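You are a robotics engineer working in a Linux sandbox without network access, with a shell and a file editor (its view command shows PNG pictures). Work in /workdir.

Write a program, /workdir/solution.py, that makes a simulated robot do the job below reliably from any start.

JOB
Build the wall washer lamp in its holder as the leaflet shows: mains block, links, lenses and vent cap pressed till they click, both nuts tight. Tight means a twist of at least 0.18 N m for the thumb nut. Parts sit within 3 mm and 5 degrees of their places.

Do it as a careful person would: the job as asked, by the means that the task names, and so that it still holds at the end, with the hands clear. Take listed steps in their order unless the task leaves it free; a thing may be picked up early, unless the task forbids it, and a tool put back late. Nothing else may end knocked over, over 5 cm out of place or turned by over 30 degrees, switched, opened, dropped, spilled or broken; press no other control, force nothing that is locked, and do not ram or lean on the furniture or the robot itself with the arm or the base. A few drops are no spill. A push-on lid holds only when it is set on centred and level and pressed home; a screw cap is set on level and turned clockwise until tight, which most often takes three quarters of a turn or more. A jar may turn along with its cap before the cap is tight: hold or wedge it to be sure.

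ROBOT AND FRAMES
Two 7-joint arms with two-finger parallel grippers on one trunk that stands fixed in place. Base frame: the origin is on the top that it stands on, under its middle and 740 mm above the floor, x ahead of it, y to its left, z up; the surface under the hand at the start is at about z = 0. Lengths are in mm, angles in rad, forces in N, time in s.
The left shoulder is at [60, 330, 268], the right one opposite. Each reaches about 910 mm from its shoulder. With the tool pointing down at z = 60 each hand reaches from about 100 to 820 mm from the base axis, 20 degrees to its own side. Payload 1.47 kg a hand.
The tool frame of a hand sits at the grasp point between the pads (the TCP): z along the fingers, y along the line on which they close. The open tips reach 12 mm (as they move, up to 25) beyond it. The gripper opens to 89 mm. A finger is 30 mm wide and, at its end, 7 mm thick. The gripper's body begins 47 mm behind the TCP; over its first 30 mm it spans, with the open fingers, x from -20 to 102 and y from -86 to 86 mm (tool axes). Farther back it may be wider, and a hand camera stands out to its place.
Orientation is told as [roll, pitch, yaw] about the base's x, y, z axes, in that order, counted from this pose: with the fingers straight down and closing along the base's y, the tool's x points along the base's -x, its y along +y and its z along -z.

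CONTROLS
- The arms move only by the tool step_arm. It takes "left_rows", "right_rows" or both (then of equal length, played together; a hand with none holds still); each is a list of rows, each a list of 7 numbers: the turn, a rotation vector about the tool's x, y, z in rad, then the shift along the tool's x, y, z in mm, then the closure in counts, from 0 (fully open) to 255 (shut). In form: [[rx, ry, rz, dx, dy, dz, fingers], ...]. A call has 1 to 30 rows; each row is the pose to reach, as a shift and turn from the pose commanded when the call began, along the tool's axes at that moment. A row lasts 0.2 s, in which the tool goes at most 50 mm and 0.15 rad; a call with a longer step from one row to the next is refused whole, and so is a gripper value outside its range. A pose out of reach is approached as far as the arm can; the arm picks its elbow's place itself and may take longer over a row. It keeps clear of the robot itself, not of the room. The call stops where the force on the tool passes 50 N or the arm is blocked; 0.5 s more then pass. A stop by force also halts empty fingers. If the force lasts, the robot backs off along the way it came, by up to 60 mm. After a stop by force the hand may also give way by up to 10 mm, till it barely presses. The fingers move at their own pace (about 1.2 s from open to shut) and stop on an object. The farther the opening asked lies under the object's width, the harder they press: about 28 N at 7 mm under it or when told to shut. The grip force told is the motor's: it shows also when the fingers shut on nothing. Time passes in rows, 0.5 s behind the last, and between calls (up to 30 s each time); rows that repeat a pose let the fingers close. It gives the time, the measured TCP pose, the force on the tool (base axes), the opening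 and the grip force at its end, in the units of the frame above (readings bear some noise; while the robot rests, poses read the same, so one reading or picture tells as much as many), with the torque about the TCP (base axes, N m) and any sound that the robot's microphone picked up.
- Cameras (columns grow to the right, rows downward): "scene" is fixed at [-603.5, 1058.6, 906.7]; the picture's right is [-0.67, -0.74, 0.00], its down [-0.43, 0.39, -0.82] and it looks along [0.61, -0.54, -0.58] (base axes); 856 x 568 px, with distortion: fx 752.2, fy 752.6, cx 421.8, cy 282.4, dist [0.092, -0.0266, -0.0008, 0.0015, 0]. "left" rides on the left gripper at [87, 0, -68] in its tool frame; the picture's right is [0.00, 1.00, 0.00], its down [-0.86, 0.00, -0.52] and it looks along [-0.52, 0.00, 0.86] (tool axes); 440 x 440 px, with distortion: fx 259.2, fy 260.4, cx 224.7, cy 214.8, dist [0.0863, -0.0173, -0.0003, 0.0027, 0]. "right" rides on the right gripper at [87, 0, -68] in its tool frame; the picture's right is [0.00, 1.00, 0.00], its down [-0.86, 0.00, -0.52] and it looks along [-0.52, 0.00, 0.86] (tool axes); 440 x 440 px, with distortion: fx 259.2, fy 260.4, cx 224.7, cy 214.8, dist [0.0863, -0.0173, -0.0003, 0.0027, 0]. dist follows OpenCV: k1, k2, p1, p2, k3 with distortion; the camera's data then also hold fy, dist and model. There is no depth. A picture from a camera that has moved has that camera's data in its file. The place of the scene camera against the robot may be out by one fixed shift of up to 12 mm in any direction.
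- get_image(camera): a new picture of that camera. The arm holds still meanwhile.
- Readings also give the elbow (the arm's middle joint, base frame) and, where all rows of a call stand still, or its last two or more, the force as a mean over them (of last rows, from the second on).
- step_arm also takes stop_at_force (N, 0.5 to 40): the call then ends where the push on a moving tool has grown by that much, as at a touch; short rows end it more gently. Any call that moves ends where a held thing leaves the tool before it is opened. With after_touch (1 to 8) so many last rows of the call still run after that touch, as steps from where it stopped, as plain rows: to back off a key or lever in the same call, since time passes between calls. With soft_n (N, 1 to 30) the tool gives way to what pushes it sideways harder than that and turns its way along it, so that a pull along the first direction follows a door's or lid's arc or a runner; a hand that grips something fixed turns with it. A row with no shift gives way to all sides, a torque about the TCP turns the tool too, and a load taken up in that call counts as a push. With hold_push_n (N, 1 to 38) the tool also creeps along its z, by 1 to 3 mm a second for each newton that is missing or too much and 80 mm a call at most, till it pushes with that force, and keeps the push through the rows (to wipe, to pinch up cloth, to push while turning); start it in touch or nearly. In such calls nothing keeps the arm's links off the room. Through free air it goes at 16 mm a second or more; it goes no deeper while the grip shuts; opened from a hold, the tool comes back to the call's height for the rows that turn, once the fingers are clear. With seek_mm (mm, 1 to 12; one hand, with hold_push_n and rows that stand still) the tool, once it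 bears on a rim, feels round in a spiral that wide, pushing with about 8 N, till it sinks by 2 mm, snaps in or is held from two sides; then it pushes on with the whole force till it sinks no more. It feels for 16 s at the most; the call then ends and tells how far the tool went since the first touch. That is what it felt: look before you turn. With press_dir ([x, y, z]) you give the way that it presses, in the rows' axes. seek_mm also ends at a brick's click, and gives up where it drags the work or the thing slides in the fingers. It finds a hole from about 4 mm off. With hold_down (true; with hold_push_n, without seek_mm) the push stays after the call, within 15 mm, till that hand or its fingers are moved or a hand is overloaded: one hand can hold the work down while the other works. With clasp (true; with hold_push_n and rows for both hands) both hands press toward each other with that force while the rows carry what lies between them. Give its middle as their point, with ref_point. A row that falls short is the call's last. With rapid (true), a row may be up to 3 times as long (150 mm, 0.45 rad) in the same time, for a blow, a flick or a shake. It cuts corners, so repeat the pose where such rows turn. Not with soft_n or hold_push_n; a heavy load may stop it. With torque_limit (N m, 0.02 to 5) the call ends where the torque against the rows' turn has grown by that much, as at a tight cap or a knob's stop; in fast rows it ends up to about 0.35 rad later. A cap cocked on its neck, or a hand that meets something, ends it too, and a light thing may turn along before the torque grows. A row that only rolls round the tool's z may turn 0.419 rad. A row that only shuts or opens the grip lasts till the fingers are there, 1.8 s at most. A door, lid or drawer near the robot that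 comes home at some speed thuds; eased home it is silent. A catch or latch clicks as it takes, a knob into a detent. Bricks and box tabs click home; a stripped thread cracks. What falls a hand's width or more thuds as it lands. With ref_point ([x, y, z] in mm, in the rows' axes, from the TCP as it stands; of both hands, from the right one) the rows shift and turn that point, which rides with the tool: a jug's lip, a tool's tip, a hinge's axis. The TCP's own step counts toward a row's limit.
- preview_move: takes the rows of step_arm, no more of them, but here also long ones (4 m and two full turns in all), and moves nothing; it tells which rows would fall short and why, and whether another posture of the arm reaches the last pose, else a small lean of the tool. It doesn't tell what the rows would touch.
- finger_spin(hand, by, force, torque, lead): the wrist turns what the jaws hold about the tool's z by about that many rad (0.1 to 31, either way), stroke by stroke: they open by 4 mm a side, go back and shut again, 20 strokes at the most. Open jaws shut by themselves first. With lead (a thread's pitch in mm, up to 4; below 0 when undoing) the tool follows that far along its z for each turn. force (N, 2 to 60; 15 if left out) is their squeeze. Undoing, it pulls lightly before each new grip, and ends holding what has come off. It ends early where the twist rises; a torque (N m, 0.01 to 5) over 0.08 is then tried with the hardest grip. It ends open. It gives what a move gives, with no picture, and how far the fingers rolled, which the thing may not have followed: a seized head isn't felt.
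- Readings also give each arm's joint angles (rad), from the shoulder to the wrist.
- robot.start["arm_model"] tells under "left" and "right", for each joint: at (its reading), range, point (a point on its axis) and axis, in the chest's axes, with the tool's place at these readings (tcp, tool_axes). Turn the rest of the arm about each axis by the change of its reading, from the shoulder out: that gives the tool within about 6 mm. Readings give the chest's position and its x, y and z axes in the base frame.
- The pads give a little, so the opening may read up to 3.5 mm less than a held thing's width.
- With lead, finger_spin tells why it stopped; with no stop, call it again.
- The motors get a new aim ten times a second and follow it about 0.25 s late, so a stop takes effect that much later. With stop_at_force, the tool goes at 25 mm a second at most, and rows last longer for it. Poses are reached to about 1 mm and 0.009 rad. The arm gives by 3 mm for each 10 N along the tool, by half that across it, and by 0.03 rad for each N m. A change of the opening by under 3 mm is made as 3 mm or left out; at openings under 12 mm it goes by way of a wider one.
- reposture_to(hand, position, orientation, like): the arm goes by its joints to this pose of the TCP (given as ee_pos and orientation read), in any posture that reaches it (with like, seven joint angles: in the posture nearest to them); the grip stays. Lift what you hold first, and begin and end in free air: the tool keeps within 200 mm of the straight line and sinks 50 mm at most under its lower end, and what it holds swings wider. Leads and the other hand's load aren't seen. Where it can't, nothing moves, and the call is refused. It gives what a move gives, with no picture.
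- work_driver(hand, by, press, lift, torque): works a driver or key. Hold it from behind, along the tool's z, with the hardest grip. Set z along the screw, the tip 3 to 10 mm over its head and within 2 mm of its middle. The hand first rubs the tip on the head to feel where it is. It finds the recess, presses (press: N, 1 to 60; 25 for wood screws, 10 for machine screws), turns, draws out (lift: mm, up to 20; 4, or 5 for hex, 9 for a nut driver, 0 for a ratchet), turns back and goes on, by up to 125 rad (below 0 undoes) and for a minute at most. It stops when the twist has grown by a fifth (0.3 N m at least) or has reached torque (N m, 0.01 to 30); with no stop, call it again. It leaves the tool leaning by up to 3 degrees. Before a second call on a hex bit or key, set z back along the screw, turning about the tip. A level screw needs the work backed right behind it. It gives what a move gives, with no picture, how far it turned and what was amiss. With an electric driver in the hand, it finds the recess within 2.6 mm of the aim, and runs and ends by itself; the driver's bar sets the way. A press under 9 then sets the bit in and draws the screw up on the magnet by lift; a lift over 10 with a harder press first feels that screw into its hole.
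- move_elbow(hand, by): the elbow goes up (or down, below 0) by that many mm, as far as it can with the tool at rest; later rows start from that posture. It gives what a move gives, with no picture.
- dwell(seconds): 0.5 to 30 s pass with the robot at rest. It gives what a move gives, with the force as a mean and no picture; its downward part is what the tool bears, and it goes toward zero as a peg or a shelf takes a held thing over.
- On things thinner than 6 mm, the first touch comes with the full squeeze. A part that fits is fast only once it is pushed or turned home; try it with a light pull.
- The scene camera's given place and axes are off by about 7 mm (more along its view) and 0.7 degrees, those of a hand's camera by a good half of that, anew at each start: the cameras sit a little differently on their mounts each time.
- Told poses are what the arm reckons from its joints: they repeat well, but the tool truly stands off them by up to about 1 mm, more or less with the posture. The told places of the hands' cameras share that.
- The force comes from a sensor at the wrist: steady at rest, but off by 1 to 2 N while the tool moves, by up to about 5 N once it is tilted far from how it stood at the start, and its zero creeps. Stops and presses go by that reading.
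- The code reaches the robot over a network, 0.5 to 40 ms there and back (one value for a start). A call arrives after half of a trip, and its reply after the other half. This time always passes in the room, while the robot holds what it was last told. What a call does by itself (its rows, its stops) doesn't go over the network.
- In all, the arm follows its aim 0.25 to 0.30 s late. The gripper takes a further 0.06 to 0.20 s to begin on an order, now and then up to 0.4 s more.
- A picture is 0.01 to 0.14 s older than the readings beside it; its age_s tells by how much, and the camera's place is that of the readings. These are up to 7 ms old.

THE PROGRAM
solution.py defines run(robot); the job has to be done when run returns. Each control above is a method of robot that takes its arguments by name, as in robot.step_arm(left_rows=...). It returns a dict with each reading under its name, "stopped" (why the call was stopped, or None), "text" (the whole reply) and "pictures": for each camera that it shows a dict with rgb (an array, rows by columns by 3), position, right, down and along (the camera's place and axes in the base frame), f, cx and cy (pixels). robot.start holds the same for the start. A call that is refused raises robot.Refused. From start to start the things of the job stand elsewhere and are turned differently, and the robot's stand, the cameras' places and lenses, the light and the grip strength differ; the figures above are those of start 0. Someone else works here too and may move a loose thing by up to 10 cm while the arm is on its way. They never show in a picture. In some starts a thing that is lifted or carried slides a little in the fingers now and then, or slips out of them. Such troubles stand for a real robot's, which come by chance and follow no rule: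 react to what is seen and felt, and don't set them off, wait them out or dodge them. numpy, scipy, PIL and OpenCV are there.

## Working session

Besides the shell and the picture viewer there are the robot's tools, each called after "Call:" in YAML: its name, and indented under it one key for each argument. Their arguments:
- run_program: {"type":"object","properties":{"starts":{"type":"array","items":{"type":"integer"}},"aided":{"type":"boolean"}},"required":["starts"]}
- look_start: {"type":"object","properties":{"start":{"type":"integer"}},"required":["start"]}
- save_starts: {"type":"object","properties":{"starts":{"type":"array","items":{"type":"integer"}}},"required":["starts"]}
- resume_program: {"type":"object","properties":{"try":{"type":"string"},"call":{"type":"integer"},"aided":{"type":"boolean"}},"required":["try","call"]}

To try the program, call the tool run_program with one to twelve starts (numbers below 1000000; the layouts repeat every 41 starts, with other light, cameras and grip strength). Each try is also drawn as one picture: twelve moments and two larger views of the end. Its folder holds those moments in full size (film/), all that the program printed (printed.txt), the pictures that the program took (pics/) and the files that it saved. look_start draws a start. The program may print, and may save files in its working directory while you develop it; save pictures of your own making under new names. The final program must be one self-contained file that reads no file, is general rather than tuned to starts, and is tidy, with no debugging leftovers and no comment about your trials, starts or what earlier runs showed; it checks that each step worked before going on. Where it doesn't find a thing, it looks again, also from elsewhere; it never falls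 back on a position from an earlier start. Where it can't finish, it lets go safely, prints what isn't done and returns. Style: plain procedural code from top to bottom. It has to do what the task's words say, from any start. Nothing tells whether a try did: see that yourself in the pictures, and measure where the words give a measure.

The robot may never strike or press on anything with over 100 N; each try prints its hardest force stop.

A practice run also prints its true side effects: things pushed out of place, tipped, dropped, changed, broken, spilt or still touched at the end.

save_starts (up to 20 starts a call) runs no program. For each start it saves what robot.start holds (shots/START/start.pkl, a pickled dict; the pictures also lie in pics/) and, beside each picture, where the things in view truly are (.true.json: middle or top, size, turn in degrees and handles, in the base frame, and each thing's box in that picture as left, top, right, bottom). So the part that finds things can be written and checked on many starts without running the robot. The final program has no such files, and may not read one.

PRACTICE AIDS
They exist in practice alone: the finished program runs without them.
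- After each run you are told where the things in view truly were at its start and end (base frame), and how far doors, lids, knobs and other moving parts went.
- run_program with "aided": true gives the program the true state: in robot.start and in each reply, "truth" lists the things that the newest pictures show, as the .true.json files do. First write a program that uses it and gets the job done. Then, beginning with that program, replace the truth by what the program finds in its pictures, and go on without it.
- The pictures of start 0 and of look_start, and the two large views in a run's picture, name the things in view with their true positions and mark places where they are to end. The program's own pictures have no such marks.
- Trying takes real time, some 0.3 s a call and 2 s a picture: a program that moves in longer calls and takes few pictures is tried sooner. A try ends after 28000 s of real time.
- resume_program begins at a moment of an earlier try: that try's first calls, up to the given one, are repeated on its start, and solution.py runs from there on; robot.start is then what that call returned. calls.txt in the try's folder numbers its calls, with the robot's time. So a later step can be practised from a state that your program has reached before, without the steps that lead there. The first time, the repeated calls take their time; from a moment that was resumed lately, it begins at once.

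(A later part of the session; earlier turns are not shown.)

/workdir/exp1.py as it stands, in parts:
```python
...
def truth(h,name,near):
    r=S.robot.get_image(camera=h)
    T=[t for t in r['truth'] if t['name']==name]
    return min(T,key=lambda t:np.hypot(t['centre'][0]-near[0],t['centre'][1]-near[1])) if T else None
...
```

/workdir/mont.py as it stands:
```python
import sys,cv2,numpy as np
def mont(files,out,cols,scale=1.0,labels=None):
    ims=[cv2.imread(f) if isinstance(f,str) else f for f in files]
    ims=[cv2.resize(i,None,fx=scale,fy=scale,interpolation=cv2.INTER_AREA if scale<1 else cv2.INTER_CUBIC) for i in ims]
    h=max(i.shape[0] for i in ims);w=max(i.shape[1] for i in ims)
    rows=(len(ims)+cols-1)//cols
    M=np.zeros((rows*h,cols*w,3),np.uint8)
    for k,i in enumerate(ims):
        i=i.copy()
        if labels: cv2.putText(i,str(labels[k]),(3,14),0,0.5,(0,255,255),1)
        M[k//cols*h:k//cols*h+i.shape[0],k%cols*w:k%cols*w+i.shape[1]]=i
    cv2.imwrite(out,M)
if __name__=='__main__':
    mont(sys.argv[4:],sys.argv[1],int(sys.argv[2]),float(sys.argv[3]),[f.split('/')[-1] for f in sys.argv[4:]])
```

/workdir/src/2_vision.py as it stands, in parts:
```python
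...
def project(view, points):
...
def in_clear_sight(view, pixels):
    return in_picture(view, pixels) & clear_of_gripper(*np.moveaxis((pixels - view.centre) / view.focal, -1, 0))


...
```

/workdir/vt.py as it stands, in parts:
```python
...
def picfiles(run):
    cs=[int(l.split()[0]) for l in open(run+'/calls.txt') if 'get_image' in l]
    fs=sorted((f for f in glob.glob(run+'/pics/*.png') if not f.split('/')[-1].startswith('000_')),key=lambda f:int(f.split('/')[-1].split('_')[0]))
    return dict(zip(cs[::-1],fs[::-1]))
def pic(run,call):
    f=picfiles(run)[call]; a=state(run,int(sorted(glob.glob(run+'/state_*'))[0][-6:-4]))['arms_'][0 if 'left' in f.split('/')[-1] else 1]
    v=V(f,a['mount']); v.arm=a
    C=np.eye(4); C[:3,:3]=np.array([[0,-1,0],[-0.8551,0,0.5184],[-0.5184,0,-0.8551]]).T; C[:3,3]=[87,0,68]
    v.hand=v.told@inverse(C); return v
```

Call:
run_program:
  starts: [22,25,26,28,29,30]
  aided: true

```text
start 22: the program ran to its end; ended at 1952 s after 1371 calls; force stops 0; side effects: none; picture: runs/033_start22/film.png
truly, at the start (base frame, mm): led driver middle [187.0, 168.0, 11.0], turned -11.0 degrees; led module middle [269.0, 132.0, 7.0], turned -72.0 degrees; reflector middle [449.0, -491.0, 10.0], turned 2.0 degrees; led module middle [609.0, 111.0, 7.0], turned 134.0 degrees; reflector middle [353.0, -385.0, 10.0], turned 116.0 degrees; led module middle [460.0, 64.0, 7.0], turned 159.0 degrees; reflector middle [356.0, -574.0, 10.0], turned 132.0 degrees; lamp cover middle [437.0, -164.0, 26.0], turned 86.0 degrees; mains block middle [453.0, 265.0, 9.0], turned 85.0 degrees; bridge link middle [619.0, 188.0, 7.0], turned 133.0 degrees; bridge link middle [352.0, 250.0, 7.0], turned -154.0 degrees; collimator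 lens middle [252.0, -408.0, 8.0], turned -174.0 degrees; bridge link middle [366.0, 372.0, 7.0], turned -51.0 degrees; collimator lens middle [321.0, -479.0, 8.0], turned 87.0 degrees; thumb nut middle [139.0, -245.0, 9.0], turned 15.0 degrees; thumb nut middle [501.0, -445.0, 9.0], turned -151.0 degrees
truly, at the end (base frame, mm): led driver middle [286.0, -21.0, 35.0], turned -90.0 degrees; led module middle [286.0, -82.0, 31.0], turned -90.0 degrees; reflector middle [286.0, -144.0, 43.0], turned 114.0 degrees; led module middle [285.0, -144.0, 31.0], turned 90.0 degrees; reflector middle [285.0, -206.0, 43.0], turned -31.0 degrees; led module middle [285.0, -206.0, 31.0], turned 90.0 degrees; reflector middle [287.0, -82.0, 43.0], turned -92.0 degrees; lamp cover middle [437.0, -164.0, 26.0], turned 86.0 degrees; mains block middle [286.0, 23.0, 33.0], turned -90.0 degrees; bridge link middle [286.0, -175.0, 40.0], turned 90.0 degrees; collimator lens middle [389.0, -155.0, 8.0], turned 92.0 degrees; bridge link middle [286.0, -51.0, 40.0], turned 91.0 degrees; collimator lens middle [252.0, -408.0, 8.0], turned -174.0 degrees; bridge link middle [286.0, -113.0, 40.0], turned -89.0 degrees; collimator lens middle [287.0, -82.0, 57.0], turned -160.0 degrees; thumb nut middle [139.0, -245.0, 9.0], turned 15.0 degrees
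Stopped: the lens lies otherwise than it seemed. Not built in: lens, lens, cover, nut, nut, vent cap.

start 25: the program ran to its end; ended at 1801 s after 1240 calls; force stops 0; side effects: none; picture: runs/033_start25/film.png
truly, at the start (base frame, mm): led driver middle [111.0, 28.0, 11.0], turned 124.0 degrees; led module middle [605.0, 128.0, 7.0], turned 32.0 degrees; reflector middle [455.0, -511.0, 10.0], turned -25.0 degrees; led module middle [330.0, 68.0, 7.0], turned -107.0 degrees; reflector middle [352.0, -585.0, 10.0], turned 156.0 degrees; led module middle [221.0, 291.0, 7.0], turned 86.0 degrees; reflector middle [126.0, -476.0, 10.0], turned -22.0 degrees; lamp cover middle [442.0, -253.0, 26.0], turned -88.0 degrees; mains block middle [246.0, 54.0, 9.0], turned -135.0 degrees; bridge link middle [327.0, 224.0, 7.0], turned 80.0 degrees; collimator lens middle [387.0, -505.0, 8.0], turned -123.0 degrees; bridge link middle [450.0, 196.0, 7.0], turned 89.0 degrees; bridge link middle [212.0, 155.0, 7.0], turned -174.0 degrees; collimator lens middle [514.0, -612.0, 8.0], turned 1.0 degrees; thumb nut middle [184.0, -457.0, 9.0], turned -64.0 degrees; vent cap middle [208.0, -638.0, 8.0], turned 17.0 degrees
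truly, at the end (base frame, mm): led driver middle [284.0, -119.0, 35.0], turned -90.0 degrees; reflector middle [414.0, -39.0, 52.0], turned 114.0 degrees; led module middle [284.0, -305.0, 31.0], turned 90.0 degrees; lamp cover middle [423.0, -153.0, 26.0], turned -80.0 degrees; mains block middle [284.0, -76.0, 33.0], turned -90.0 degrees; collimator lens middle [387.0, -505.0, 8.0], turned -123.0 degrees; collimator lens middle [155.0, -232.0, 8.0], turned -21.0 degrees; bridge link middle [284.0, -150.0, 40.0], turned -89.0 degrees; collimator lens middle [514.0, -612.0, 8.0], turned 1.0 degrees; thumb nut middle [189.0, -394.0, 9.0], turned 144.0 degrees; thumb nut middle [184.0, -457.0, 9.0], turned -64.0 degrees; vent cap middle [208.0, -638.0, 8.0], turned 17.0 degrees
Stopped: no reflector is to be seen. Not built in: reflector, lens, lens, lens, cover, nut, nut, vent cap.

start 26: the program ran to its end; ended at 2429 s after 1580 calls; force stops 0; side effects: none; picture: runs/033_start26/film.png
truly, at the start (base frame, mm): led driver middle [289.0, 735.0, 11.0], turned 35.0 degrees; led module middle [486.0, 599.0, 7.0], turned 151.0 degrees; reflector middle [123.0, 121.0, 10.0], turned -108.0 degrees; led module middle [135.0, 498.0, 7.0], turned 46.0 degrees; reflector middle [163.0, 267.0, 10.0], turned -54.0 degrees; led module middle [251.0, 493.0, 7.0], turned -36.0 degrees; reflector middle [333.0, -263.0, 10.0], turned -38.0 degrees; lamp cover middle [417.0, 126.0, 26.0], turned -97.0 degrees; mains block middle [410.0, 436.0, 9.0], turned -103.0 degrees; bridge link middle [430.0, 682.0, 7.0], turned -113.0 degrees; collimator lens middle [523.0, 12.0, 8.0], turned 115.0 degrees; bridge link middle [357.0, 491.0, 7.0],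 turned -140.0 degrees; bridge link middle [383.0, 551.0, 7.0], turned 4.0 degrees; collimator lens middle [311.0, -181.0, 8.0], turned 6.0 degrees; thumb nut middle [351.0, -105.0, 9.0], turned 152.0 degrees; thumb nut middle [503.0, -286.0, 9.0], turned -24.0 degrees
truly, at the end (base frame, mm): lamp cover middle [284.0, 205.0, 49.0], turned -90.0 degrees; collimator lens middle [285.0, 220.0, 57.0], turned 67.0 degrees; collimator lens middle [285.0, 96.0, 57.0], turned 51.0 degrees; collimator lens middle [285.0, 158.0, 57.0], turned 45.0 degrees; thumb nut middle [284.0, 348.0, 75.0], turned -97.0 degrees; thumb nut middle [285.0, 52.0, 75.0], turned 171.0 degrees; vent cap middle [284.0, 291.0, 74.0], turned -72.0 degrees
The lamp is built.

start 28: the program ran to its end; ended at 2511 s after 1572 calls; force stops 0; side effects: none; picture: runs/033_start28/film.png
truly, at the start (base frame, mm): led driver middle [475.0, 366.0, 11.0], turned -66.0 degrees; led module middle [584.0, 427.0, 7.0], turned 52.0 degrees; reflector middle [405.0, -290.0, 10.0], turned 166.0 degrees; led module middle [304.0, 358.0, 7.0], turned -25.0 degrees; reflector middle [176.0, -253.0, 10.0], turned -73.0 degrees; led module middle [260.0, 449.0, 7.0], turned 83.0 degrees; reflector middle [482.0, -90.0, 10.0], turned -130.0 degrees; lamp cover middle [430.0, 122.0, 26.0], turned -80.0 degrees; mains block middle [165.0, 219.0, 9.0], turned -87.0 degrees; bridge link middle [188.0, 431.0, 7.0], turned -38.0 degrees; collimator lens middle [223.0, -147.0, 8.0], turned 116.0 degrees; bridge link middle [363.0, 393.0, 7.0], turned -14.0 degrees; collimator lens middle [305.0, -207.0, 8.0], turned -117.0 degrees; bridge link middle [296.0, 534.0, 7.0], turned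 -133.0 degrees; collimator lens middle [400.0, -439.0, 8.0], turned 136.0 degrees; thumb nut middle [422.0, -141.0, 9.0], turned 95.0 degrees
truly, at the end (base frame, mm): lamp cover middle [285.0, 105.0, 49.0], turned -90.0 degrees; collimator lens middle [284.0, 58.0, 57.0], turned 99.0 degrees; collimator lens middle [285.0, -5.0, 57.0], turned 105.0 degrees; collimator lens middle [285.0, 120.0, 57.0], turned -116.0 degrees; thumb nut middle [285.0, -48.0, 75.0], turned 27.0 degrees; thumb nut middle [284.0, 248.0, 75.0], turned 29.0 degrees
The lamp is built.

start 29: the program ran to its end; ended at 2404 s after 1445 calls; force stops 0; side effects: none; picture: runs/033_start29/film.png
truly, at the start (base frame, mm): led driver middle [280.0, 243.0, 11.0], turned 100.0 degrees; led module middle [88.0, 93.0, 7.0], turned -56.0 degrees; reflector middle [285.0, -692.0, 10.0], turned -63.0 degrees; led module middle [248.0, 43.0, 7.0], turned -69.0 degrees; reflector middle [173.0, -142.0, 10.0], turned 117.0 degrees; led module middle [115.0, -219.0, 7.0], turned -5.0 degrees; reflector middle [414.0, -530.0, 10.0], turned 27.0 degrees; lamp cover middle [417.0, -160.0, 26.0], turned -92.0 degrees; mains block middle [74.0, -114.0, 9.0], turned -120.0 degrees; bridge link middle [494.0, -44.0, 7.0], turned -43.0 degrees; collimator lens middle [172.0, -639.0, 8.0], turned -75.0 degrees; bridge link middle [389.0, 298.0, 7.0], turned -16.0 degrees; collimator lens middle [418.0, -600.0, 8.0], turned 42.0 degrees; bridge link middle [339.0, 145.0, 7.0], turned 12.0 degrees; collimator lens middle [436.0, -382.0, 8.0], turned 84.0 degrees; thumb nut middle [236.0, -440.0, 9.0], turned -62.0 degrees
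truly, at the end (base frame, mm): lamp cover middle [285.0, -196.0, 49.0], turned -90.0 degrees; collimator lens middle [287.0, -305.0, 57.0], turned 132.0 degrees; collimator lens middle [286.0, -243.0, 57.0], turned 177.0 degrees; collimator lens middle [286.0, -181.0, 57.0], turned 173.0 degrees; thumb nut middle [285.0, -347.0, 75.0], turned 169.0 degrees; thumb nut middle [285.0, -51.0, 75.0], turned -67.0 degrees; vent cap middle [285.0, -110.0, 74.0], turned 4.0 degrees
The lamp is built.

start 30: the program ran to its end; ended at 2966 s after 1869 calls; force stops 0; side effects: none; picture: runs/033_start30/film.png
truly, at the start (base frame, mm): led driver middle [227.0, 412.0, 11.0], turned -43.0 degrees; led module middle [146.0, -34.0, 7.0], turned -106.0 degrees; reflector middle [323.0, -328.0, 10.0], turned 48.0 degrees; led module middle [528.0, 282.0, 7.0], turned 59.0 degrees; reflector middle [504.0, -472.0, 10.0], turned 177.0 degrees; led module middle [149.0, 51.0, 7.0], turned 155.0 degrees; reflector middle [315.0, -503.0, 10.0], turned 60.0 degrees; lamp cover middle [425.0, 21.0, 26.0], turned -78.0 degrees; mains block middle [276.0, 240.0, 9.0], turned -14.0 degrees; bridge link middle [443.0, 247.0, 7.0], turned 178.0 degrees; collimator lens middle [556.0, -321.0, 8.0], turned -118.0 degrees; collimator lens middle [383.0, -403.0, 8.0], turned 42.0 degrees; bridge link middle [410.0, 428.0, 7.0], turned 122.0 degrees; collimator lens middle [219.0, -411.0, 8.0], turned -116.0 degrees; thumb nut middle [416.0, -250.0, 9.0], turned -108.0 degrees; thumb nut middle [190.0, -141.0, 9.0], turned -80.0 degrees
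truly, at the end (base frame, mm): lamp cover middle [285.0, 6.0, 49.0], turned -90.0 degrees; collimator lens middle [286.0, 21.0, 57.0], turned -28.0 degrees; collimator lens middle [286.0, -41.0, 57.0], turned 154.0 degrees; collimator lens middle [285.0, -104.0, 57.0], turned -9.0 degrees; thumb nut middle [286.0, 149.0, 75.0], turned -65.0 degrees; thumb nut middle [285.0, -147.0, 75.0], turned -127.0 degrees; vent cap middle [524.0, -19.0, 8.0], turned -91.0 degrees
Stopped: no vent cap is to be seen. Not built in: vent cap.
```

```bash
cd /workdir && python3 dsum.py 033 330; tail -3 runs/033_start28/log.txt | cut -c1-200
```

```text
## 033_start22 built 12 1371 1952 end real 1067
   108 row driver [-183 -70 57] > stray driver [-228 -78 11] 1156 199  > pinch 36 33 0 > search > turn > relay > OK 232
   257 lamp mains block [-166 15 87 ] > search > relay > OK 333
   357 lamp red module [-63 8 56 ] > stray red module [-64 20 33] 2709 107  > pinch 0 51 42 > OK 424
   525 lamp link [-99 7 64] > stray link [-109 17 55] 696 200  > pinch -0 23 15 > OK 586
   609 lamp link [-44 18 63] > search > OK 657
   !link lies otherwise than it seemed
   868 lamp reflector [32 57 62] > search > turn > OK 946
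   1039 lamp reflector [28 27 63 ] > search > !reflector lies otherwise than it seemed > turn*2 > OK 1149
   1242 lamp lens [18 25 79] > search > !lens lies otherwise than it seemed > turn > !lens lies otherwise than it seemed*2 > turn > !lens lies otherwise than it seemed*2 > turn > !lens lies otherwise than it seemed*2 > turn > !lens lies otherwise than it seemed*2 > turn > !lens lies otherwise than it seemed*2 > turn > !lens lies ot
## 033_start25 built 10 1240 1801 end real 1033
   !no room for fingers at driver
   171 lamp mains block [-191 -5 101 ] > search*2 > turn > search > relay > !mains block lies otherwise than it seeme > turn > OK 313
   463 lamp blue module [30 32 56 ] > stray blue module [14 60 11] 2323 38  > pinch 34 68 0 > stray blue module [13 62 11] 2506 47  > pinch 36 56 0 > stray blue module [14 60 11] 2385 41  > pinch 3 67 47 > stray blue module [-16 87 11] 5956 0  > stray blue module [-16 87 11] 5916 0  > stray blue module [-16 87 11] 5942 0  > stray b
   765 lamp reflector [-58 4 64] > stray reflector [-128 79 11] 1351 85  > pinch -0 37 37 > !go None [1 0 8] > !go None [-0 -0 -7] > !go None [1 1 7] > !go None [-2 -1 -8] > !go None [1 0 7] > !go None [-0 -1 -8] > search*4 > OK 885
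   !FINAL no reflector is to be seen
## 033_start26 built 18 1580 2429 end real 1419
   99 DROP driver [337 696 87] 30 stopped in row 3 (left hand): th > search > OK 146
   230 row red module [-397 202 57 ] > search > OK 278
   367 lamp blue module [-209 50 56 ] > stray blue module [-237 65 11] 2056 78  > pinch 0 55 50 > OK 429
   459 lamp link [-116 40 63] > search > OK 498
   524 lamp link [-107 54 62] > search > relay > OK 590
   655 row reflector [ 12 -132 58] > search > OK 710
   !right hand has no free way
   865 lamp lens [-16 -34 75] > search > OK 911
   934 lamp lens [82 54 76] > stray lens [53 71 11] 1129 22  > pinch 0 38 37 > turn > !lens lies otherwise than it seemed > turn > !go None [ 28 -42 0] > turn > OK 1087
   1338 DROP nut [ 464 -257 105] 16 stopped in row 4 (left hand): th > search*7 > turn > slide > OK 1535
## 033_start28 built 18 1572 2511 end real 1454
   98 row driver [-270 170 71 ] > search*3 > relay > !no room for fingers at driver > relay > stray driver [-188 -40 29] 459 145  > pinch 15 19 0 > search > slide > OK 264
   315 lamp mains block [-160 -10 87 ] > stray mains block [-185 -19 35] 1274 40  > pinch 0 35 15 > relay > OK 412
   477 row green module [-174 173 57 ] > search > turn*2 > OK 571
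   !link has been moved > 653 lamp link [-127 28 63] > search > !link is not where it was > search > OK 707
   815 lamp link [61 44 61 ] > search > relay > turn > OK 917
   983 lamp reflector [28 58 62] > stray reflector [79 1 43] 519 74  > pinch -0 15 0 > stray reflector [90 -6 43] 90 19  > pinch -0 7 0 > stray reflector [104 20 33] 461 66  > pinch -0 23 0 > stray reflector [81 -5 43] 338 78  > pinch 0 19 0 > stray reflector [83 -5 43] 260 69  > pinch 0 17 0 > stray reflector [107 19 35] 390 57  >
   1169 row reflector [ 163 -121 57 ] > search > OK 1222
   1247 lamp lens [-48 7 80] > search > slide > OK 1306
## 033_start29 built 18 1445 2404 end real 1394
   305 lamp blue module [-81 -21 56 ] > stray blue module [-75 -76 11] 1898 145  > pinch -0 48 41 > OK 371
   443 lamp link [-60 17 64 ] > stray link [-201 -38 31] 183 126  > pinch 0 14 0 > stray link [-193 -39 31] 320 97  > pinch 0 24 0 > stray link [-197 -38 31] 283 123  > pinch 14 12 0 > stray link [-194 -38 31] 323 115  > pinch -0 24 0 > stray link [-194 -38 31] 359 101  > pinch -0 26 0 > stray link [-193 -38 31] 354 101  > pinch 0 
   !link is not where it was
   794 lamp reflector [ 11 -41 62] > search > turn*2 > OK 901
   929 lamp lens [ 5 42 77] > stray lens [20 68 11] 1050 24  > pinch 0 39 38 > OK 982
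   1185 lamp nut [-165 25 94] > stray nut [-159 17 75] 1496 194  > pinch 0 33 25 > OK 1253 SLIP
   1302 row nut [199 47 69] > search > OK 1359
   1383 lamp vent cap [-119 23 94] > stray vent cap [-115 25 75] 874 198 > pinch -0 29 22 > OK 1439
## 033_start30 built 17 1869 2966 end real 1675
   121 lamp driver [-129 12 56] > stray driver [-117 57 13] 1851 16  > pinch 1 65 62 > stray driver [-118 57 11] 1866 16  > pinch 2 66 61 > relay > !driver has been moved > !driver is not where it was > search > OK 254
   399 row green module [-300 238 72 ] > search > relay > OK 468
   579 lamp link [-40 11 64] > stray link [3 66 11] 415 108  > pinch -0 19 13 > OK 636
   !link lies otherwise than it seemed > 753 lamp link [57 52 63] > stray link [60 61 11] 456 84  > pinch 0 27 20 > OK 821
   884 lamp reflector [ 7 8 64] > search > turn > OK 953
   1129 row lens [351 82 61] > search > OK 1179
   1473 lamp vent cap [-43 41 89 ] > stray vent cap [178 -63 11] 121 115 > pinch -0 10 0 > stray vent cap [177 -63 11] 99 123 > pinch -0 8 0 > stray vent cap [178 -63 11] 110 110 > pinch -0 9 0 > stray vent cap [178 -63 11] 110 112 > pinch 0 9 0 > stray vent cap [178 -63 11] 109 111 > pinch 0 9 0 > stray vent cap [178 -63 11] 119 1
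1562 2499 press 12 [284.4 189.8  94.4] heard: snap
1565 2501 check vent cap True | off [-0.4 -0.5  0.6] turn 0 tilt 0
1572 2511 end real 1454
```

```bash
cd /workdir && F() { grep -v "preview\|straighten\|gauge\|pregrasp" runs/$1/log.txt | awk -v a=$2 -v b=$3 '$1>=a && $1<=b' | sed 's/  */ /g' | cut -c1-${4:-200}; echo; }; F 033_start22 1242 1290; F 033_start25 463 530 170; F 033_start25 765 960 170 | grep -v "poke\|hover"; F 033_start30 1473 1700 150 | grep -v "stray\|pinch" | head -16
```

```text
1242 1748 DELIBERATE lamp lens [18.27 25.41 79.53]
1243 1750 DROP lens [ 294.1 -150.2 109.4] 28.80 None
1243 1750 TROUBLE the lens left the fingers
1250 1757 search lens 2 2 ([ 419.8 -293.47])
1250 1757 == plan lens right [ 388.88 -156.14] 65
1256 1765 identify lens ((0 0.43) (180 0.71) (90 0.24))
1256 1765 looked lens [ 388.88 -156.14] (([ 389.01 -156.72] 180.00 0.71 | off [ 0. 1.7 -0. ] turn 0 tilt 0 SLIP)) (0.71)
1256 1765 TROUBLE the lens lies otherwise than it seemed
1256 1765 turn lens left [180. 11.46 -72. ] 0.46 38.00
1265 1781 identify lens ((0 1.00) (180 0.60) (90 0.20) (180 0.60))
1265 1781 looked lens [ 389.01 -156.72] (([ 388.42 -155.53] 0.00 1.00 | off [0.6 0.5 0. ] turn 0 tilt 0)) (1.00)
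1265 1781 TROUBLE the lens lies otherwise than it seemed
1265 1781 == plan lens left [ 388.42 -155.53] 65
1271 1789 identify lens ((0 0.42) (180 0.70) (90 0.25))
1271 1789 looked lens [ 388.42 -155.53] (([ 388.63 -155.23] 180.00 0.70 | off [-0.4 0.2 0. ] turn 0 tilt 0 SLIP)) (0.70)
1271 1789 TROUBLE the lens lies otherwise than it seemed
1271 1789 turn lens left [180. 11.46 -72. ] 0.46 38.00
1275 1797 identify lens ((0 1.00) (180 0.60) (90 0.18) (180 0.60))
1275 1797 looked lens [ 388.63 -155.23] (([ 388.18 -155.71] 0.00 1.00 | off [0.8 0.7 0. ] turn 0 tilt 0)) (1.00)
1275 1797 TROUBLE the lens lies otherwise than it seemed
1275 1797 == plan lens left [ 388.18 -155.71] 65
1281 1805 identify lens ((0 0.42) (180 0.71) (90 0.24))
1281 1805 looked lens [ 388.18 -155.71] (([ 388.54 -155.35] 180.00 0.71 | off [-0.5 0.4 0. ] turn 0 tilt 0 SLIP)) (0.71)
1281 1805 TROUBLE the lens lies otherwise than it seemed
1281 1805 turn lens left [180. 11.46 -72. ] 0.46 38.00
1285 1812 identify lens ((0 1.00) (180 0.60) (90 0.19) (180 0.60))
1285 1812 looked lens [ 388.54 -155.35] (([ 388.09 -155.55] 0.00 1.00 | off [0.9 0.6 0. ] turn 0 tilt 0)) (1.00)
1285 1812 TROUBLE the lens lies otherwise than it seemed
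1285 1812 == plan lens left [ 388.09 -155.55] 65

463 666 DELIBERATE lamp blue module [30.67 32.68 56.3 ]
464 668 DROP blue module [ 305.8 -287. 82.4] 33.30 None
464 668 TROUBLE the blue module left the fingers
468 673 stray blue module [14.28 60.01 11. ] 2323 38 | T led module [344.0, -255.0] yaw 48.0 tilt 34 z [0.0, 43.0]
474 682 pinch [15.35 71.9 56.4 ] 90.00 34.26 68.07 0.00
483 694 stray blue module [13.5 62.17 11. ] 2506 47 | T led module [344.0, -258.0] yaw 45.0 tilt 25 z [0.0, 41.0]
489 704 pinch [ 6.38 79.33 66.3 ] 105.00 36.79 56.57 0.00
495 711 stray blue module [14. 60.28 11. ] 2385 41 | T led module [344.0, -258.0] yaw 45.0 tilt 25 z [0.0, 41.0]
500 722 pinch [13.64 72.79 23.4 ] 90.00 3.04 67.04 47.90
508 738 drag 60.28 [24.61 -0.75 8.5 ] False
513 744 stray blue module [-16.29 87.53 11. ] 5956 0 | T led module [348.0, -257.0] yaw 0.0 tilt 10 z [0.0, 22.0]
517 746 stray blue module [-16.43 87.63 11. ] 5916 0 | T led module [348.0, -257.0] yaw 0.0 tilt 10 z [0.0, 22.0]
521 749 stray blue module [-16.64 87.65 11. ] 5942 0 | T led module [348.0, -257.0] yaw 0.0 tilt 10 z [0.0, 22.0]
525 758 drag 87.65 [24.78 -1.65 22.9 ] False
530 764 stray blue module [12.65 62.74 11. ] 2127 47 | T led module [348.0, -257.0] yaw 0.0 tilt 10 z [0.0, 22.0]

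765 1089 DELIBERATE lamp reflector [-58.26 4.35 64.84]
766 1091 DROP reflector [ 284.2 -181. 93.6] 28.30 None
766 1091 TROUBLE the reflector left the fingers
770 1096 stray reflector [-128.13 79.72 11. ] 1351 85 | T reflector [361.0, -118.0] yaw -9.0 tilt 0 z [0.0, 20.0]
776 1111 pinch [-127.63 79.56 26.1 ] -90.00 -0.52 37.94 37.50
783 1126 TROUBLE go None [1.5 0.9 8.07]
785 1128 TROUBLE go None [-0.9 -0.9 -7.93]
789 1133 TROUBLE go None [1.7 1.4 7.97]
791 1135 TROUBLE go None [-2.2 -1.3 -8.43]
795 1140 TROUBLE go None [1.7 0.6 7.57]
797 1142 TROUBLE go None [-0.8 -1.5 -8.43]
799 1145 DROP reflector [ 207.1 -185.9 227.3] 88.80 None
799 1145 TROUBLE the reflector left the fingers
805 1148 search reflector 2 3 ([449.4 -9.97])
808 1152 identify reflector ((0 0.05) (180 0.06) (90 0.10))
808 1152 looked reflector [449.4 -9.97] () (0.10)
811 1154 search reflector 2 3 ([465.06 -27.22])
814 1159 identify reflector ((0 0.00) (180 0.01) (90 0.06))
814 1159 looked reflector [465.06 -27.22] () (0.06)
823 1174 search reflector 2 3 ([ 280.17 -401.06] [448.94 -31.68])
829 1186 identify reflector ((0 0.01) (180 0.03) (90 0.07))
829 1186 looked reflector [ 280.17 -401.06] () (0.07)
832 1191 identify reflector ((0 0.05) (180 0.07) (90 0.12))
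832 1191 looked reflector [448.94 -31.68] () (0.12)
841 1206 search reflector 2 3 ([ 330.16 -395.1 ])
847 1218 identify reflector ((0 0.01) (180 0.06) (90 0.11))
847 1218 looked reflector [ 330.16 -395.1 ] () (0.11)
847 1218 == plan reflector right [ 456.29 -508.24] 66
853 1227 identify reflector ((0 0.78) (180 0.31) (90 0.18))
853 1227 looked reflector [ 456.29 -508.24] (([ 455.76 -509.87] 0.00 0.78 | off [-0.8 -1.1 0. ] turn 0 tilt 0)) (0.78)
864 1240 gripped 38.10 23.00 [-0.08 -0.31 0.09] | off [-0.3 0.4 -0. ] turn 0 tilt 0
883 1267 top reflector [ 0.12 -0.48 0.19]
885 1268 check reflector True | off [0.2 1. 0. ] turn 0 tilt 0
889 1273 checkpoint 9 real 710
889 1273 relay reflector right [ 125.68 -479.57] [-1.22 20.63] 161.96 38.00 57.25
896 1283 identify reflector ((0 0.68) (180 0.36) (90 0.27))
896 1283 looked reflector [ 125.68 -479.57] (([ 126.2 -476.08] 0.00 0.68 | off [-0.2 0.1 0. ] turn 0 tilt 0)) (0.68)
907 1298 gripped 36.70 27.10 [-0.19 0.35 0.16] | off [-0.9 0.2 -0. ] turn 0 tilt 0
913 1310 put [-0.4 0.1 -0.02] [45.84 20.63] [-0.64 -0.11 0.04 2.82 -0.31 0.74 -0.39]
915 1312 == plan reflector right [ 235.88 -489.82] 38
924 1324 identify reflector ((0 0.50) (180 0.41) (90 0.45))
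924 1324 looked reflector [ 235.88 -489.82] (([ 235.22 -489.22] 0.00 0.50 | off [-0.2 -0.8 0. ] turn 0 tilt 0)) (0.50)
933 1334 gripped 38.10 23.60 [ 0.05 0.29 -0.51] | off [-0.4 0.4 0. ] turn 0 tilt 0
953 1360 slide reflector 8.70

1473 2302 DELIBERATE lamp vent cap [-43.17 41.44 89.6 ]
1474 2304 DROP vent cap [316.9 27.5 119.1] 12.50 None
1474 2304 TROUBLE the vent cap left the fingers
1535 2392 drag -63.69 [-25.85 -0.25 -4.9 ] False
1589 2494 drag -63.70 [-25.84 1.45 -4.6 ] False
1617 2543 search vent cap 0 1 ()
1624 2556 search vent cap 0 1 ()
1627 2560 search vent cap 0 1 ()
1632 2570 search vent cap 0 1 ()
1637 2580 search vent cap 0 1 ()
1642 2592 search vent cap 0 1 ()
1647 2603 search vent cap 0 1 ()
1653 2615 search vent cap 0 1 ()
1656 2619 search vent cap 0 1 ()
1661 2629 search vent cap 0 1 ()
1664 2632 search vent cap 0 1 ()
```

```bash
cd /workdir && sed -n '110,300p' src/2_vision.py; cat > crop.py <<'EOF'
from vt import *
def crop(run,call,point=None,k=2,size=330,text=''):
    v=pic('runs/'+run,call); im=v.rgb[:,:,::-1].clip(0,255).astype(np.uint8)
    if point is None: im=cv2.resize(im,(size,size),interpolation=cv2.INTER_AREA)
    else:
        p=project(v,np.array(point,float)); im=cv2.warpAffine(im,np.array([[k,0,size/2-k*p[0]],[0,k,size/2-k*p[1]]]),(size,size),flags=cv2.INTER_CUBIC)
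    cv2.putText(im,'%d %s'%(call,text),(3,14),0,0.5,(255,255,0),1); return im
def show(ims,n=4):
    ims=ims+[ims[0]*0]*(-len(ims)%n); cv2.imwrite('v/a.png',np.vstack([np.hstack(ims[i:i+n]) for i in range(0,len(ims),n)]))
def seeing(run,point,a,b):
    out=[]
    for c in sorted(picfiles('runs/'+run)):
        if a<=c<=b:
            v=pic('runs/'+run,c)
            if in_clear_sight(v,project(v,np.array(point,float))): out.append(c)
    return out
EOF
python3 - <<'EOF'
from crop import *
L=[crop('033_start22',c,[389,-155,8]) for c in (1256,1265)]
L+=[crop('033_start25',c,[344,-255,20],3) for c in (468,513)]
s=seeing('033_start30',[524,-19,8],1473,1900); print(s)
L+=[crop('033_start30',c,[524,-19,8],2) for c in (s[0],s[len(s)//2],s[-3],s[-1])]
show(L)
EOF
```

```text
    marks = [place(pose, mark) for mark in form.marks]
    ways = [(view.pose[:3, 3] - mark[0], np.cross(mark[1] - mark[0], mark[2] - mark[1])) for mark in marks]
    return [mark for mark, (sight, outward) in zip(marks, ways)
            if sight @ outward > 0.3 * np.linalg.norm(sight) * np.linalg.norm(outward)]


def model_edges(view, form, pose):
    """The edges that a shape shows in a view: points in its own frame, normals, and which are marks."""
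    bodies = [place(pose, body) for body in form.bodies]
    pixels = [project(view, body).astype(np.float32) for body in bodies]
    edges = []
    for body, own in zip(bodies, pixels):
        points, normals = along_outline(view, body[cv2.convexHull(own, returnPoints=False)[:, 0]])
        free = np.ones(len(points), bool)
        for other in pixels:
            if other is not own:
                hull = cv2.convexHull(other)
                free &= [cv2.pointPolygonTest(hull, tuple(pixel), True) < -0.2 for pixel in project(view, points)]
        edges.append((points[free], normals[free], np.zeros(free.sum(), bool)))
    for mark in marks_in_sight(view, form, pose):
        points, normals = along_outline(view, mark, 1.0)
        edges.append((points, normals, np.ones(len(points), bool)))
    points, normals, marks = (np.concatenate(column) for column in zip(*edges))
    seen = in_picture(view, project(view, points), 4)
    return place(inverse(pose), points[seen]), normals[seen], marks[seen]


def edge_offsets(view, pixels, normals, reach):
    """How far along each normal the nearest strong edge lies, and how distinct it is (0 to 1)."""
    steps = np.arange(-reach - 1, reach + 1.01, 0.5)
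    line = pixels[:, None] + normals[:, None] * steps[:, None]
    side = (normals[:, ::-1] * [1, -1])[:, None]
    profile = sum(sample(view.rgb, line + side * k) for k in (-1, 0, 1)) / 3
    slope = np.linalg.norm(profile[:, 2:] - profile[:, :-2], axis=2)
    before, middle, after = slope[:, :-2], slope[:, 1:-1], slope[:, 2:]
    peak = (middle >= before) & (middle > after)
    merit = peak * np.sqrt(middle) * np.exp(-0.6 * (steps[2:-2] / reach) ** 2)
    best = np.arange(len(pixels)), merit.argmax(1)
    bend = np.minimum(before[best] - 2 * middle[best] + after[best], -1e-3)
    offsets = steps[2:-2][best[1]] + np.clip(0.25 * (before[best] - after[best]) / bend, -0.5, 0.5)
    level = np.linalg.norm(profile[:, 2:-2][best], axis=1)
    return offsets, peak[best] * ramp(middle[best] / (level + 70), 0.025, 0.075)


def fit_edges(view, form, pose, free, reaches=(4, 3, 2, 1.5, 1.5)):
    """Moves a pose along the free ones of (x, y, z, heading) till the shape's edges meet the picture's, whose
    outline may be swollen or shrunk by glare. Returns the pose and the shares of outline and marks that are met."""
    units = np.diag([1, 1, 1, 0.02])[list(free)]
    outline = marks = 0.0
    for reach in reaches:
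        points, normals, is_mark = model_edges(view, form, pose)
        if len(points) < 8:
            return pose, 0.0, 0.0
        pivot = frame(*place(pose, [0, 0, form.height / 2]))
        local = inverse(pivot) @ pose
        pixels = project(view, place(pose, points))
        offsets, distinct = edge_offsets(view, pixels, normals, reach)
        slopes = np.column_stack([((project(view, place(pivot @ frame(*unit) @ local, points)) - pixels)
                                   * normals).sum(1) for unit in units])
        step, glare = np.zeros(len(units)), 0.0
        for width in (reach, reach / 2, reach / 3, reach / 3):
            weights = distinct / (1 + ((offsets - glare * ~is_mark - slopes @ step) / width) ** 2) ** 2
            step = np.linalg.solve(slopes.T * weights @ slopes + 0.2 * np.eye(len(units)),
                                   slopes.T * weights @ (offsets - glare * ~is_mark))
            glare = np.clip((weights * ~is_mark) @ (offsets - slopes @ step) / (weights @ ~is_mark + 2), -0.8, 0.8)
        pose = pivot @ frame(*(step @ units)) @ local
        met = distinct * ramp(abs(offsets - glare * ~is_mark - slopes @ step), 1.4, 0.7)
        outline = met[~is_mark].mean() if (~is_mark).any() else met.mean()
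        marks = met[is_mark].mean() if is_mark.any() else outline
    return pose, outline, marks


def pixel_size(view, point):
    return np.linalg.norm(point - view.pose[:3, 3]) / view.focal[0]


def colour_matches(view, form, guess, reach, headings):
    """For each heading, the pose near the guess at which the shape covers most of its colour and is
    rimmed by least of it: a list of (merit, pose)."""
    step = max(0.7, 0.8 * pixel_size(view, guess[:3, 3]), form.radius / 90)
    middle = place(guess, [0, 0, form.height / 2])
    rim = int(round(max(4 / step, 3)))
    half = int((form.radius * 1.25 + form.height) / step) + rim
    grid = level_grid(middle, reach + half * step, step, middle[2])
    pixels = project(view, grid)
    colour = sample(colour_maps(view)[form.colour], pixels) * in_picture(view, pixels, 0)
    matches = []
    for heading in headings:
        pose = frame(*middle, heading) @ frame(*-middle) @ guess
        inside = np.zeros((2 * half + 1,) * 2, np.uint8)
        for body in form.bodies:
            fill_hull(inside, (on_level(view, place(pose, body), middle[2]) - middle)[:, :2] / step + half)
        around = cv2.dilate(inside, cv2.getStructuringElement(cv2.MORPH_ELLIPSE, (2 * rim + 1,) * 2)) - inside
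        for mark in marks_in_sight(view, form, pose):
            fill_hull(inside, (on_level(view, mark, middle[2]) - middle)[:, :2] / step + half, 0)
        kernel = (inside / inside.sum() - 0.7 * around / max(around.sum(), 1)).astype(np.float32)
        response = cv2.matchTemplate(colour.astype(np.float32), kernel, cv2.TM_CCORR)
        _, merit, _, (column, row) = cv2.minMaxLoc(response)
        matches.append((merit, shifted(pose, *(grid[row + half, column + half] - middle))))
    return matches


def mean_at(view, name, pose, points):
    return float(sample(colour_maps(view)[name], project(view, place(pose, points))).mean())


def shade(view, pose, inner, outer, name="value"):
    """How a colour map at the inner points of a part compares with that at the outer ones."""
    return mean_at(view, name, pose, inner) / max(mean_at(view, name, pose, outer), 0.01)


def likeness(view, kind, pose):
    """Whether an upright part shows what tells this kind, so turned, from things of its size and colour (0 to 1)."""
    if kind == "driver":
        pad = sample(view.rgb, project(view, place(pose, oblong(1, 5, 9, 22)))).mean(0)
        return ramp((pad[0] - pad[2]) / (pad.max() + 20), -0.05, 0.15)
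    if kind == "link":
        return ramp(shade(view, pose, oblong(0.5, 5, 14), oblong(12, 5, 14)), 0.95, 0.7)
    if kind == "nut":
        return ramp(shade(view, pose, disc(1.5, 18), disc(8, 18)), 0.95, 0.7)
    if kind == "vent cap":
        return ramp(shade(view, pose, disc(1.5, 16), disc(7.5, 16)), 0.7, 0.95)
    if kind == "lens":
        return ramp(mean_at(view, "value", pose, np.vstack([disc(4, 15), disc(16, 12)])), 1.3, 1.8)
    if kind == "reflector":
        return ramp(mean_at(view, "value", pose, disc(17.8, 20)), 1.5, 1.1)
    if kind.endswith("module"):
        return ramp(mean_at(view, "plain", pose, disc(7.8, 14)), 0.05, 0.4)
    return 1.0


def shows_top(view, kind, pose):
    """Whether, seen from close by, a part in this upright pose shows its top and not its underside (0 to 1)."""
    if kind == "mains block":
        return ramp(mean_at(view, "pale", pose, np.vstack([disc(1.8, 18, 0, y, 8) for y in (-11, 0, 11)])), 0.1, 0.4)
    if kind == "link":
        strips, rim = (np.vstack([oblong(length, width, 14) for length in (12, 13, 14)]) for width in (7, 13.2))
        return ramp(shade(view, pose, strips, rim, "saturation"), 0.98, 0.93)
    if kind == "reflector":
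        return ramp(shade(view, pose, disc(15.5, 20), disc(11, 20)), 0.7, 1.4)
    if kind == "lens":
        return ramp(shade(view, pose, np.vstack([disc(8, 15), disc(11, 13)]), disc(16.5, 12)), 0.985, 0.955)
    if kind == "nut":
        return ramp(mean_at(view, "plain", pose, disc(6.2, 18)), 0.3, 0.7)
    return likeness(view, kind, pose)


def locate(view, kind, guess, reach, headings=None):
    """Looks for a part that rests as in the guess, within reach of it. Returns (merit from 0 to 1, pose)."""
    form = SHAPES[kind]
    turns = form.turns if abs(guess[2, 2]) > 0.999 else 1
    if headings is None:
        headings = np.arange(0, 2 * PI / turns - 1e-6, min(PI / 18, 6 / form.radius)) if turns else np.zeros(1)
    matches = colour_matches(view, form, guess, reach, headings)
    best, tried = (0.0, guess), []
    for index in np.argsort([-merit for merit, _ in matches]):
        cover, pose = matches[index]
        turn = headings[index] * turns
        if cover < 0.2 or any(abs(wrap(turn - other)) < 0.8 * turns for other in tried):
            continue
        tried.append(turn)
        pose, outline, marks = fit_edges(view, form, pose, (0, 1, 3) if turns else (0, 1))
        merit = ramp(cover, 0.1, 0.7) * (marks + (0.4 if form.colour == "dark" else 0.7) * (outline - marks))
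        merit *= 0.5 + 0.5 * likeness(view, kind, pose) if guess[2, 2] > 0.999 else 1
        if merit > best[0]:
            best = merit, pose
    return best


def identify(view, kind, point, reach, expected=None):
    """Looks for a part that may rest on any face, favouring the pose that is expected. Returns (merit, pose)."""
    form, fits = SHAPES[kind], []
    guesses = [(frame(*point) @ rest, None, 1.0) for rest in form.rests]
    for guess, headings, favour in guesses + [(expected, np.linspace(-0.3, 0.3, 5), 1.12)] * (expected is not None):
        merit, pose = locate(view, kind, guess, reach, headings)
        if pose[2, 2] > 0.999:
            merit *= 0.6 + 0.4 * shows_top(view, kind, pose)
        elif pose[2, 2] < -0.999:
            merit *= 1 - 0.4 * shows_top(view, kind, pose @ frame(0, 0, form.height, roll=PI))
        else:
            merit *= 0.9
        fits.append((merit * favour, merit, pose))
    note("identify", kind, [(round(np.degrees(lean_of(pose))), merit) for _, merit, pose in fits])  #dev
    return max(fits, key=lambda fit: fit[0])[1:]
[1617, 1624, 1637, 1642, 1678, 1683, 1699, 1747, 1756, 1772, 1777, 1822]
```

View /workdir/v/a.png

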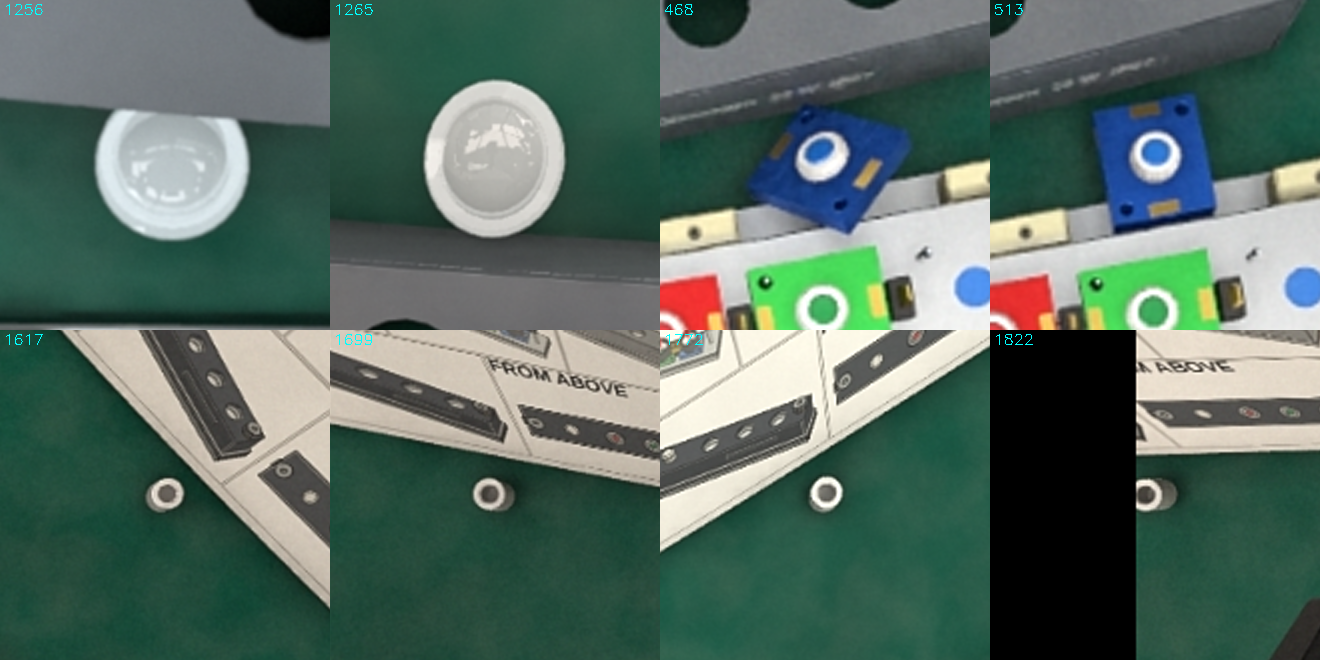

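```bash
cd /workdir && sed -n '471,476p;773,800p' runs/033_start25/calls.txt | cut -c1-210; grep -a "^77[0-9]\|^78[0-9]" runs/033_start25/log.txt | cut -c1-250 | head
```

```text
471 676.5 s step_arm
472 679.5 s step_arm
473 680.3 s step_arm
474 682.4 s step_arm
475 684.6 s step_arm
476 686.1 s step_arm
773 1102.8 s step_arm
774 1104.4 s step_arm
775 1109.3 s step_arm
776 1111.4 s step_arm
777 1114.8 s step_arm
778 1116.7 s step_arm
779 1116.9 s preview_move
780 1118.2 s step_arm
781 1123.2 s step_arm
782 1124.7 s step_arm
783 1126.3 s step_arm
784 1126.3 s preview_move
785 1127.7 s step_arm
786 1127.8 s preview_move
787 1128.9 s step_arm
788 1131.7 s step_arm
789 1133.2 s step_arm
790 1133.3 s preview_move
791 1134.6 s step_arm
792 1134.7 s preview_move
793 1135.8 s step_arm
794 1138.6 s step_arm
795 1140.2 s step_arm
796 1140.3 s preview_move
797 1141.6 s step_arm
798 1141.7 s preview_move
799 1144.6 s step_arm
800 1144.7 s preview_move
770 1096 stray reflector [-128.13   79.72   11.  ] 1351 85 | T reflector [361.0, -118.0] yaw -9.0 tilt 0 z [0.0, 20.0]
776 1111 pinch [-127.63   79.56   26.1 ] -90.00 -0.52 37.94 37.50
783 1126 TROUBLE go None [1.5  0.9  8.07]
785 1128 TROUBLE go None [-0.9  -0.9  -7.93]
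789 1133 TROUBLE go None [1.7  1.4  7.97]
```

```bash
cd /workdir && cat > track.py <<'EOF'
import ast,sys
last=None
for l in open('runs/%s/truth.txt'%sys.argv[1]):
    c,T=ast.literal_eval(l)
    for t in T:
        if sys.argv[2] in t['name']:
            k=(round(t['centre'][0]),round(t['centre'][1]),round(t['centre'][2]),t['yaw'],t['tilt'])
            if k!=last and (len(sys.argv)<4 or int(sys.argv[3])<=c<=int(sys.argv[4])): print(c,k,end='; ')
            last=k
print()
EOF
python3 track.py 033_start25 cover; python3 - <<'EOF'
import cv2,numpy as np,glob
def ch(r,k):
    f=sorted(glob.glob('runs/033_start%d/change_*'%r),key=lambda f:int(f.split('_')[-1][:-4])); f=[x for x in f if int(x.split('_')[-1][:-4])>=k][0]
    im=cv2.imread(f); return np.hstack([im[20:500,160:360],im[20:500,521+170:521+350]])
cv2.imwrite('v/a.png',np.hstack([ch(28,983),ch(29,443),ch(30,1473)]))
EOF
```

```text
5 (442, -253, 26, -88.0, 0); 380 (399, -171, 26, -88.0, 0); 483 (400, -171, 26, -88.0, 0); 495 (401, -153, 26, -88.0, 0); 513 (406, -152, 26, -86.0, 0); 530 (424, -151, 26, -81.0, 0); 802 (423, -153, 26, -80.0, 0); 
```

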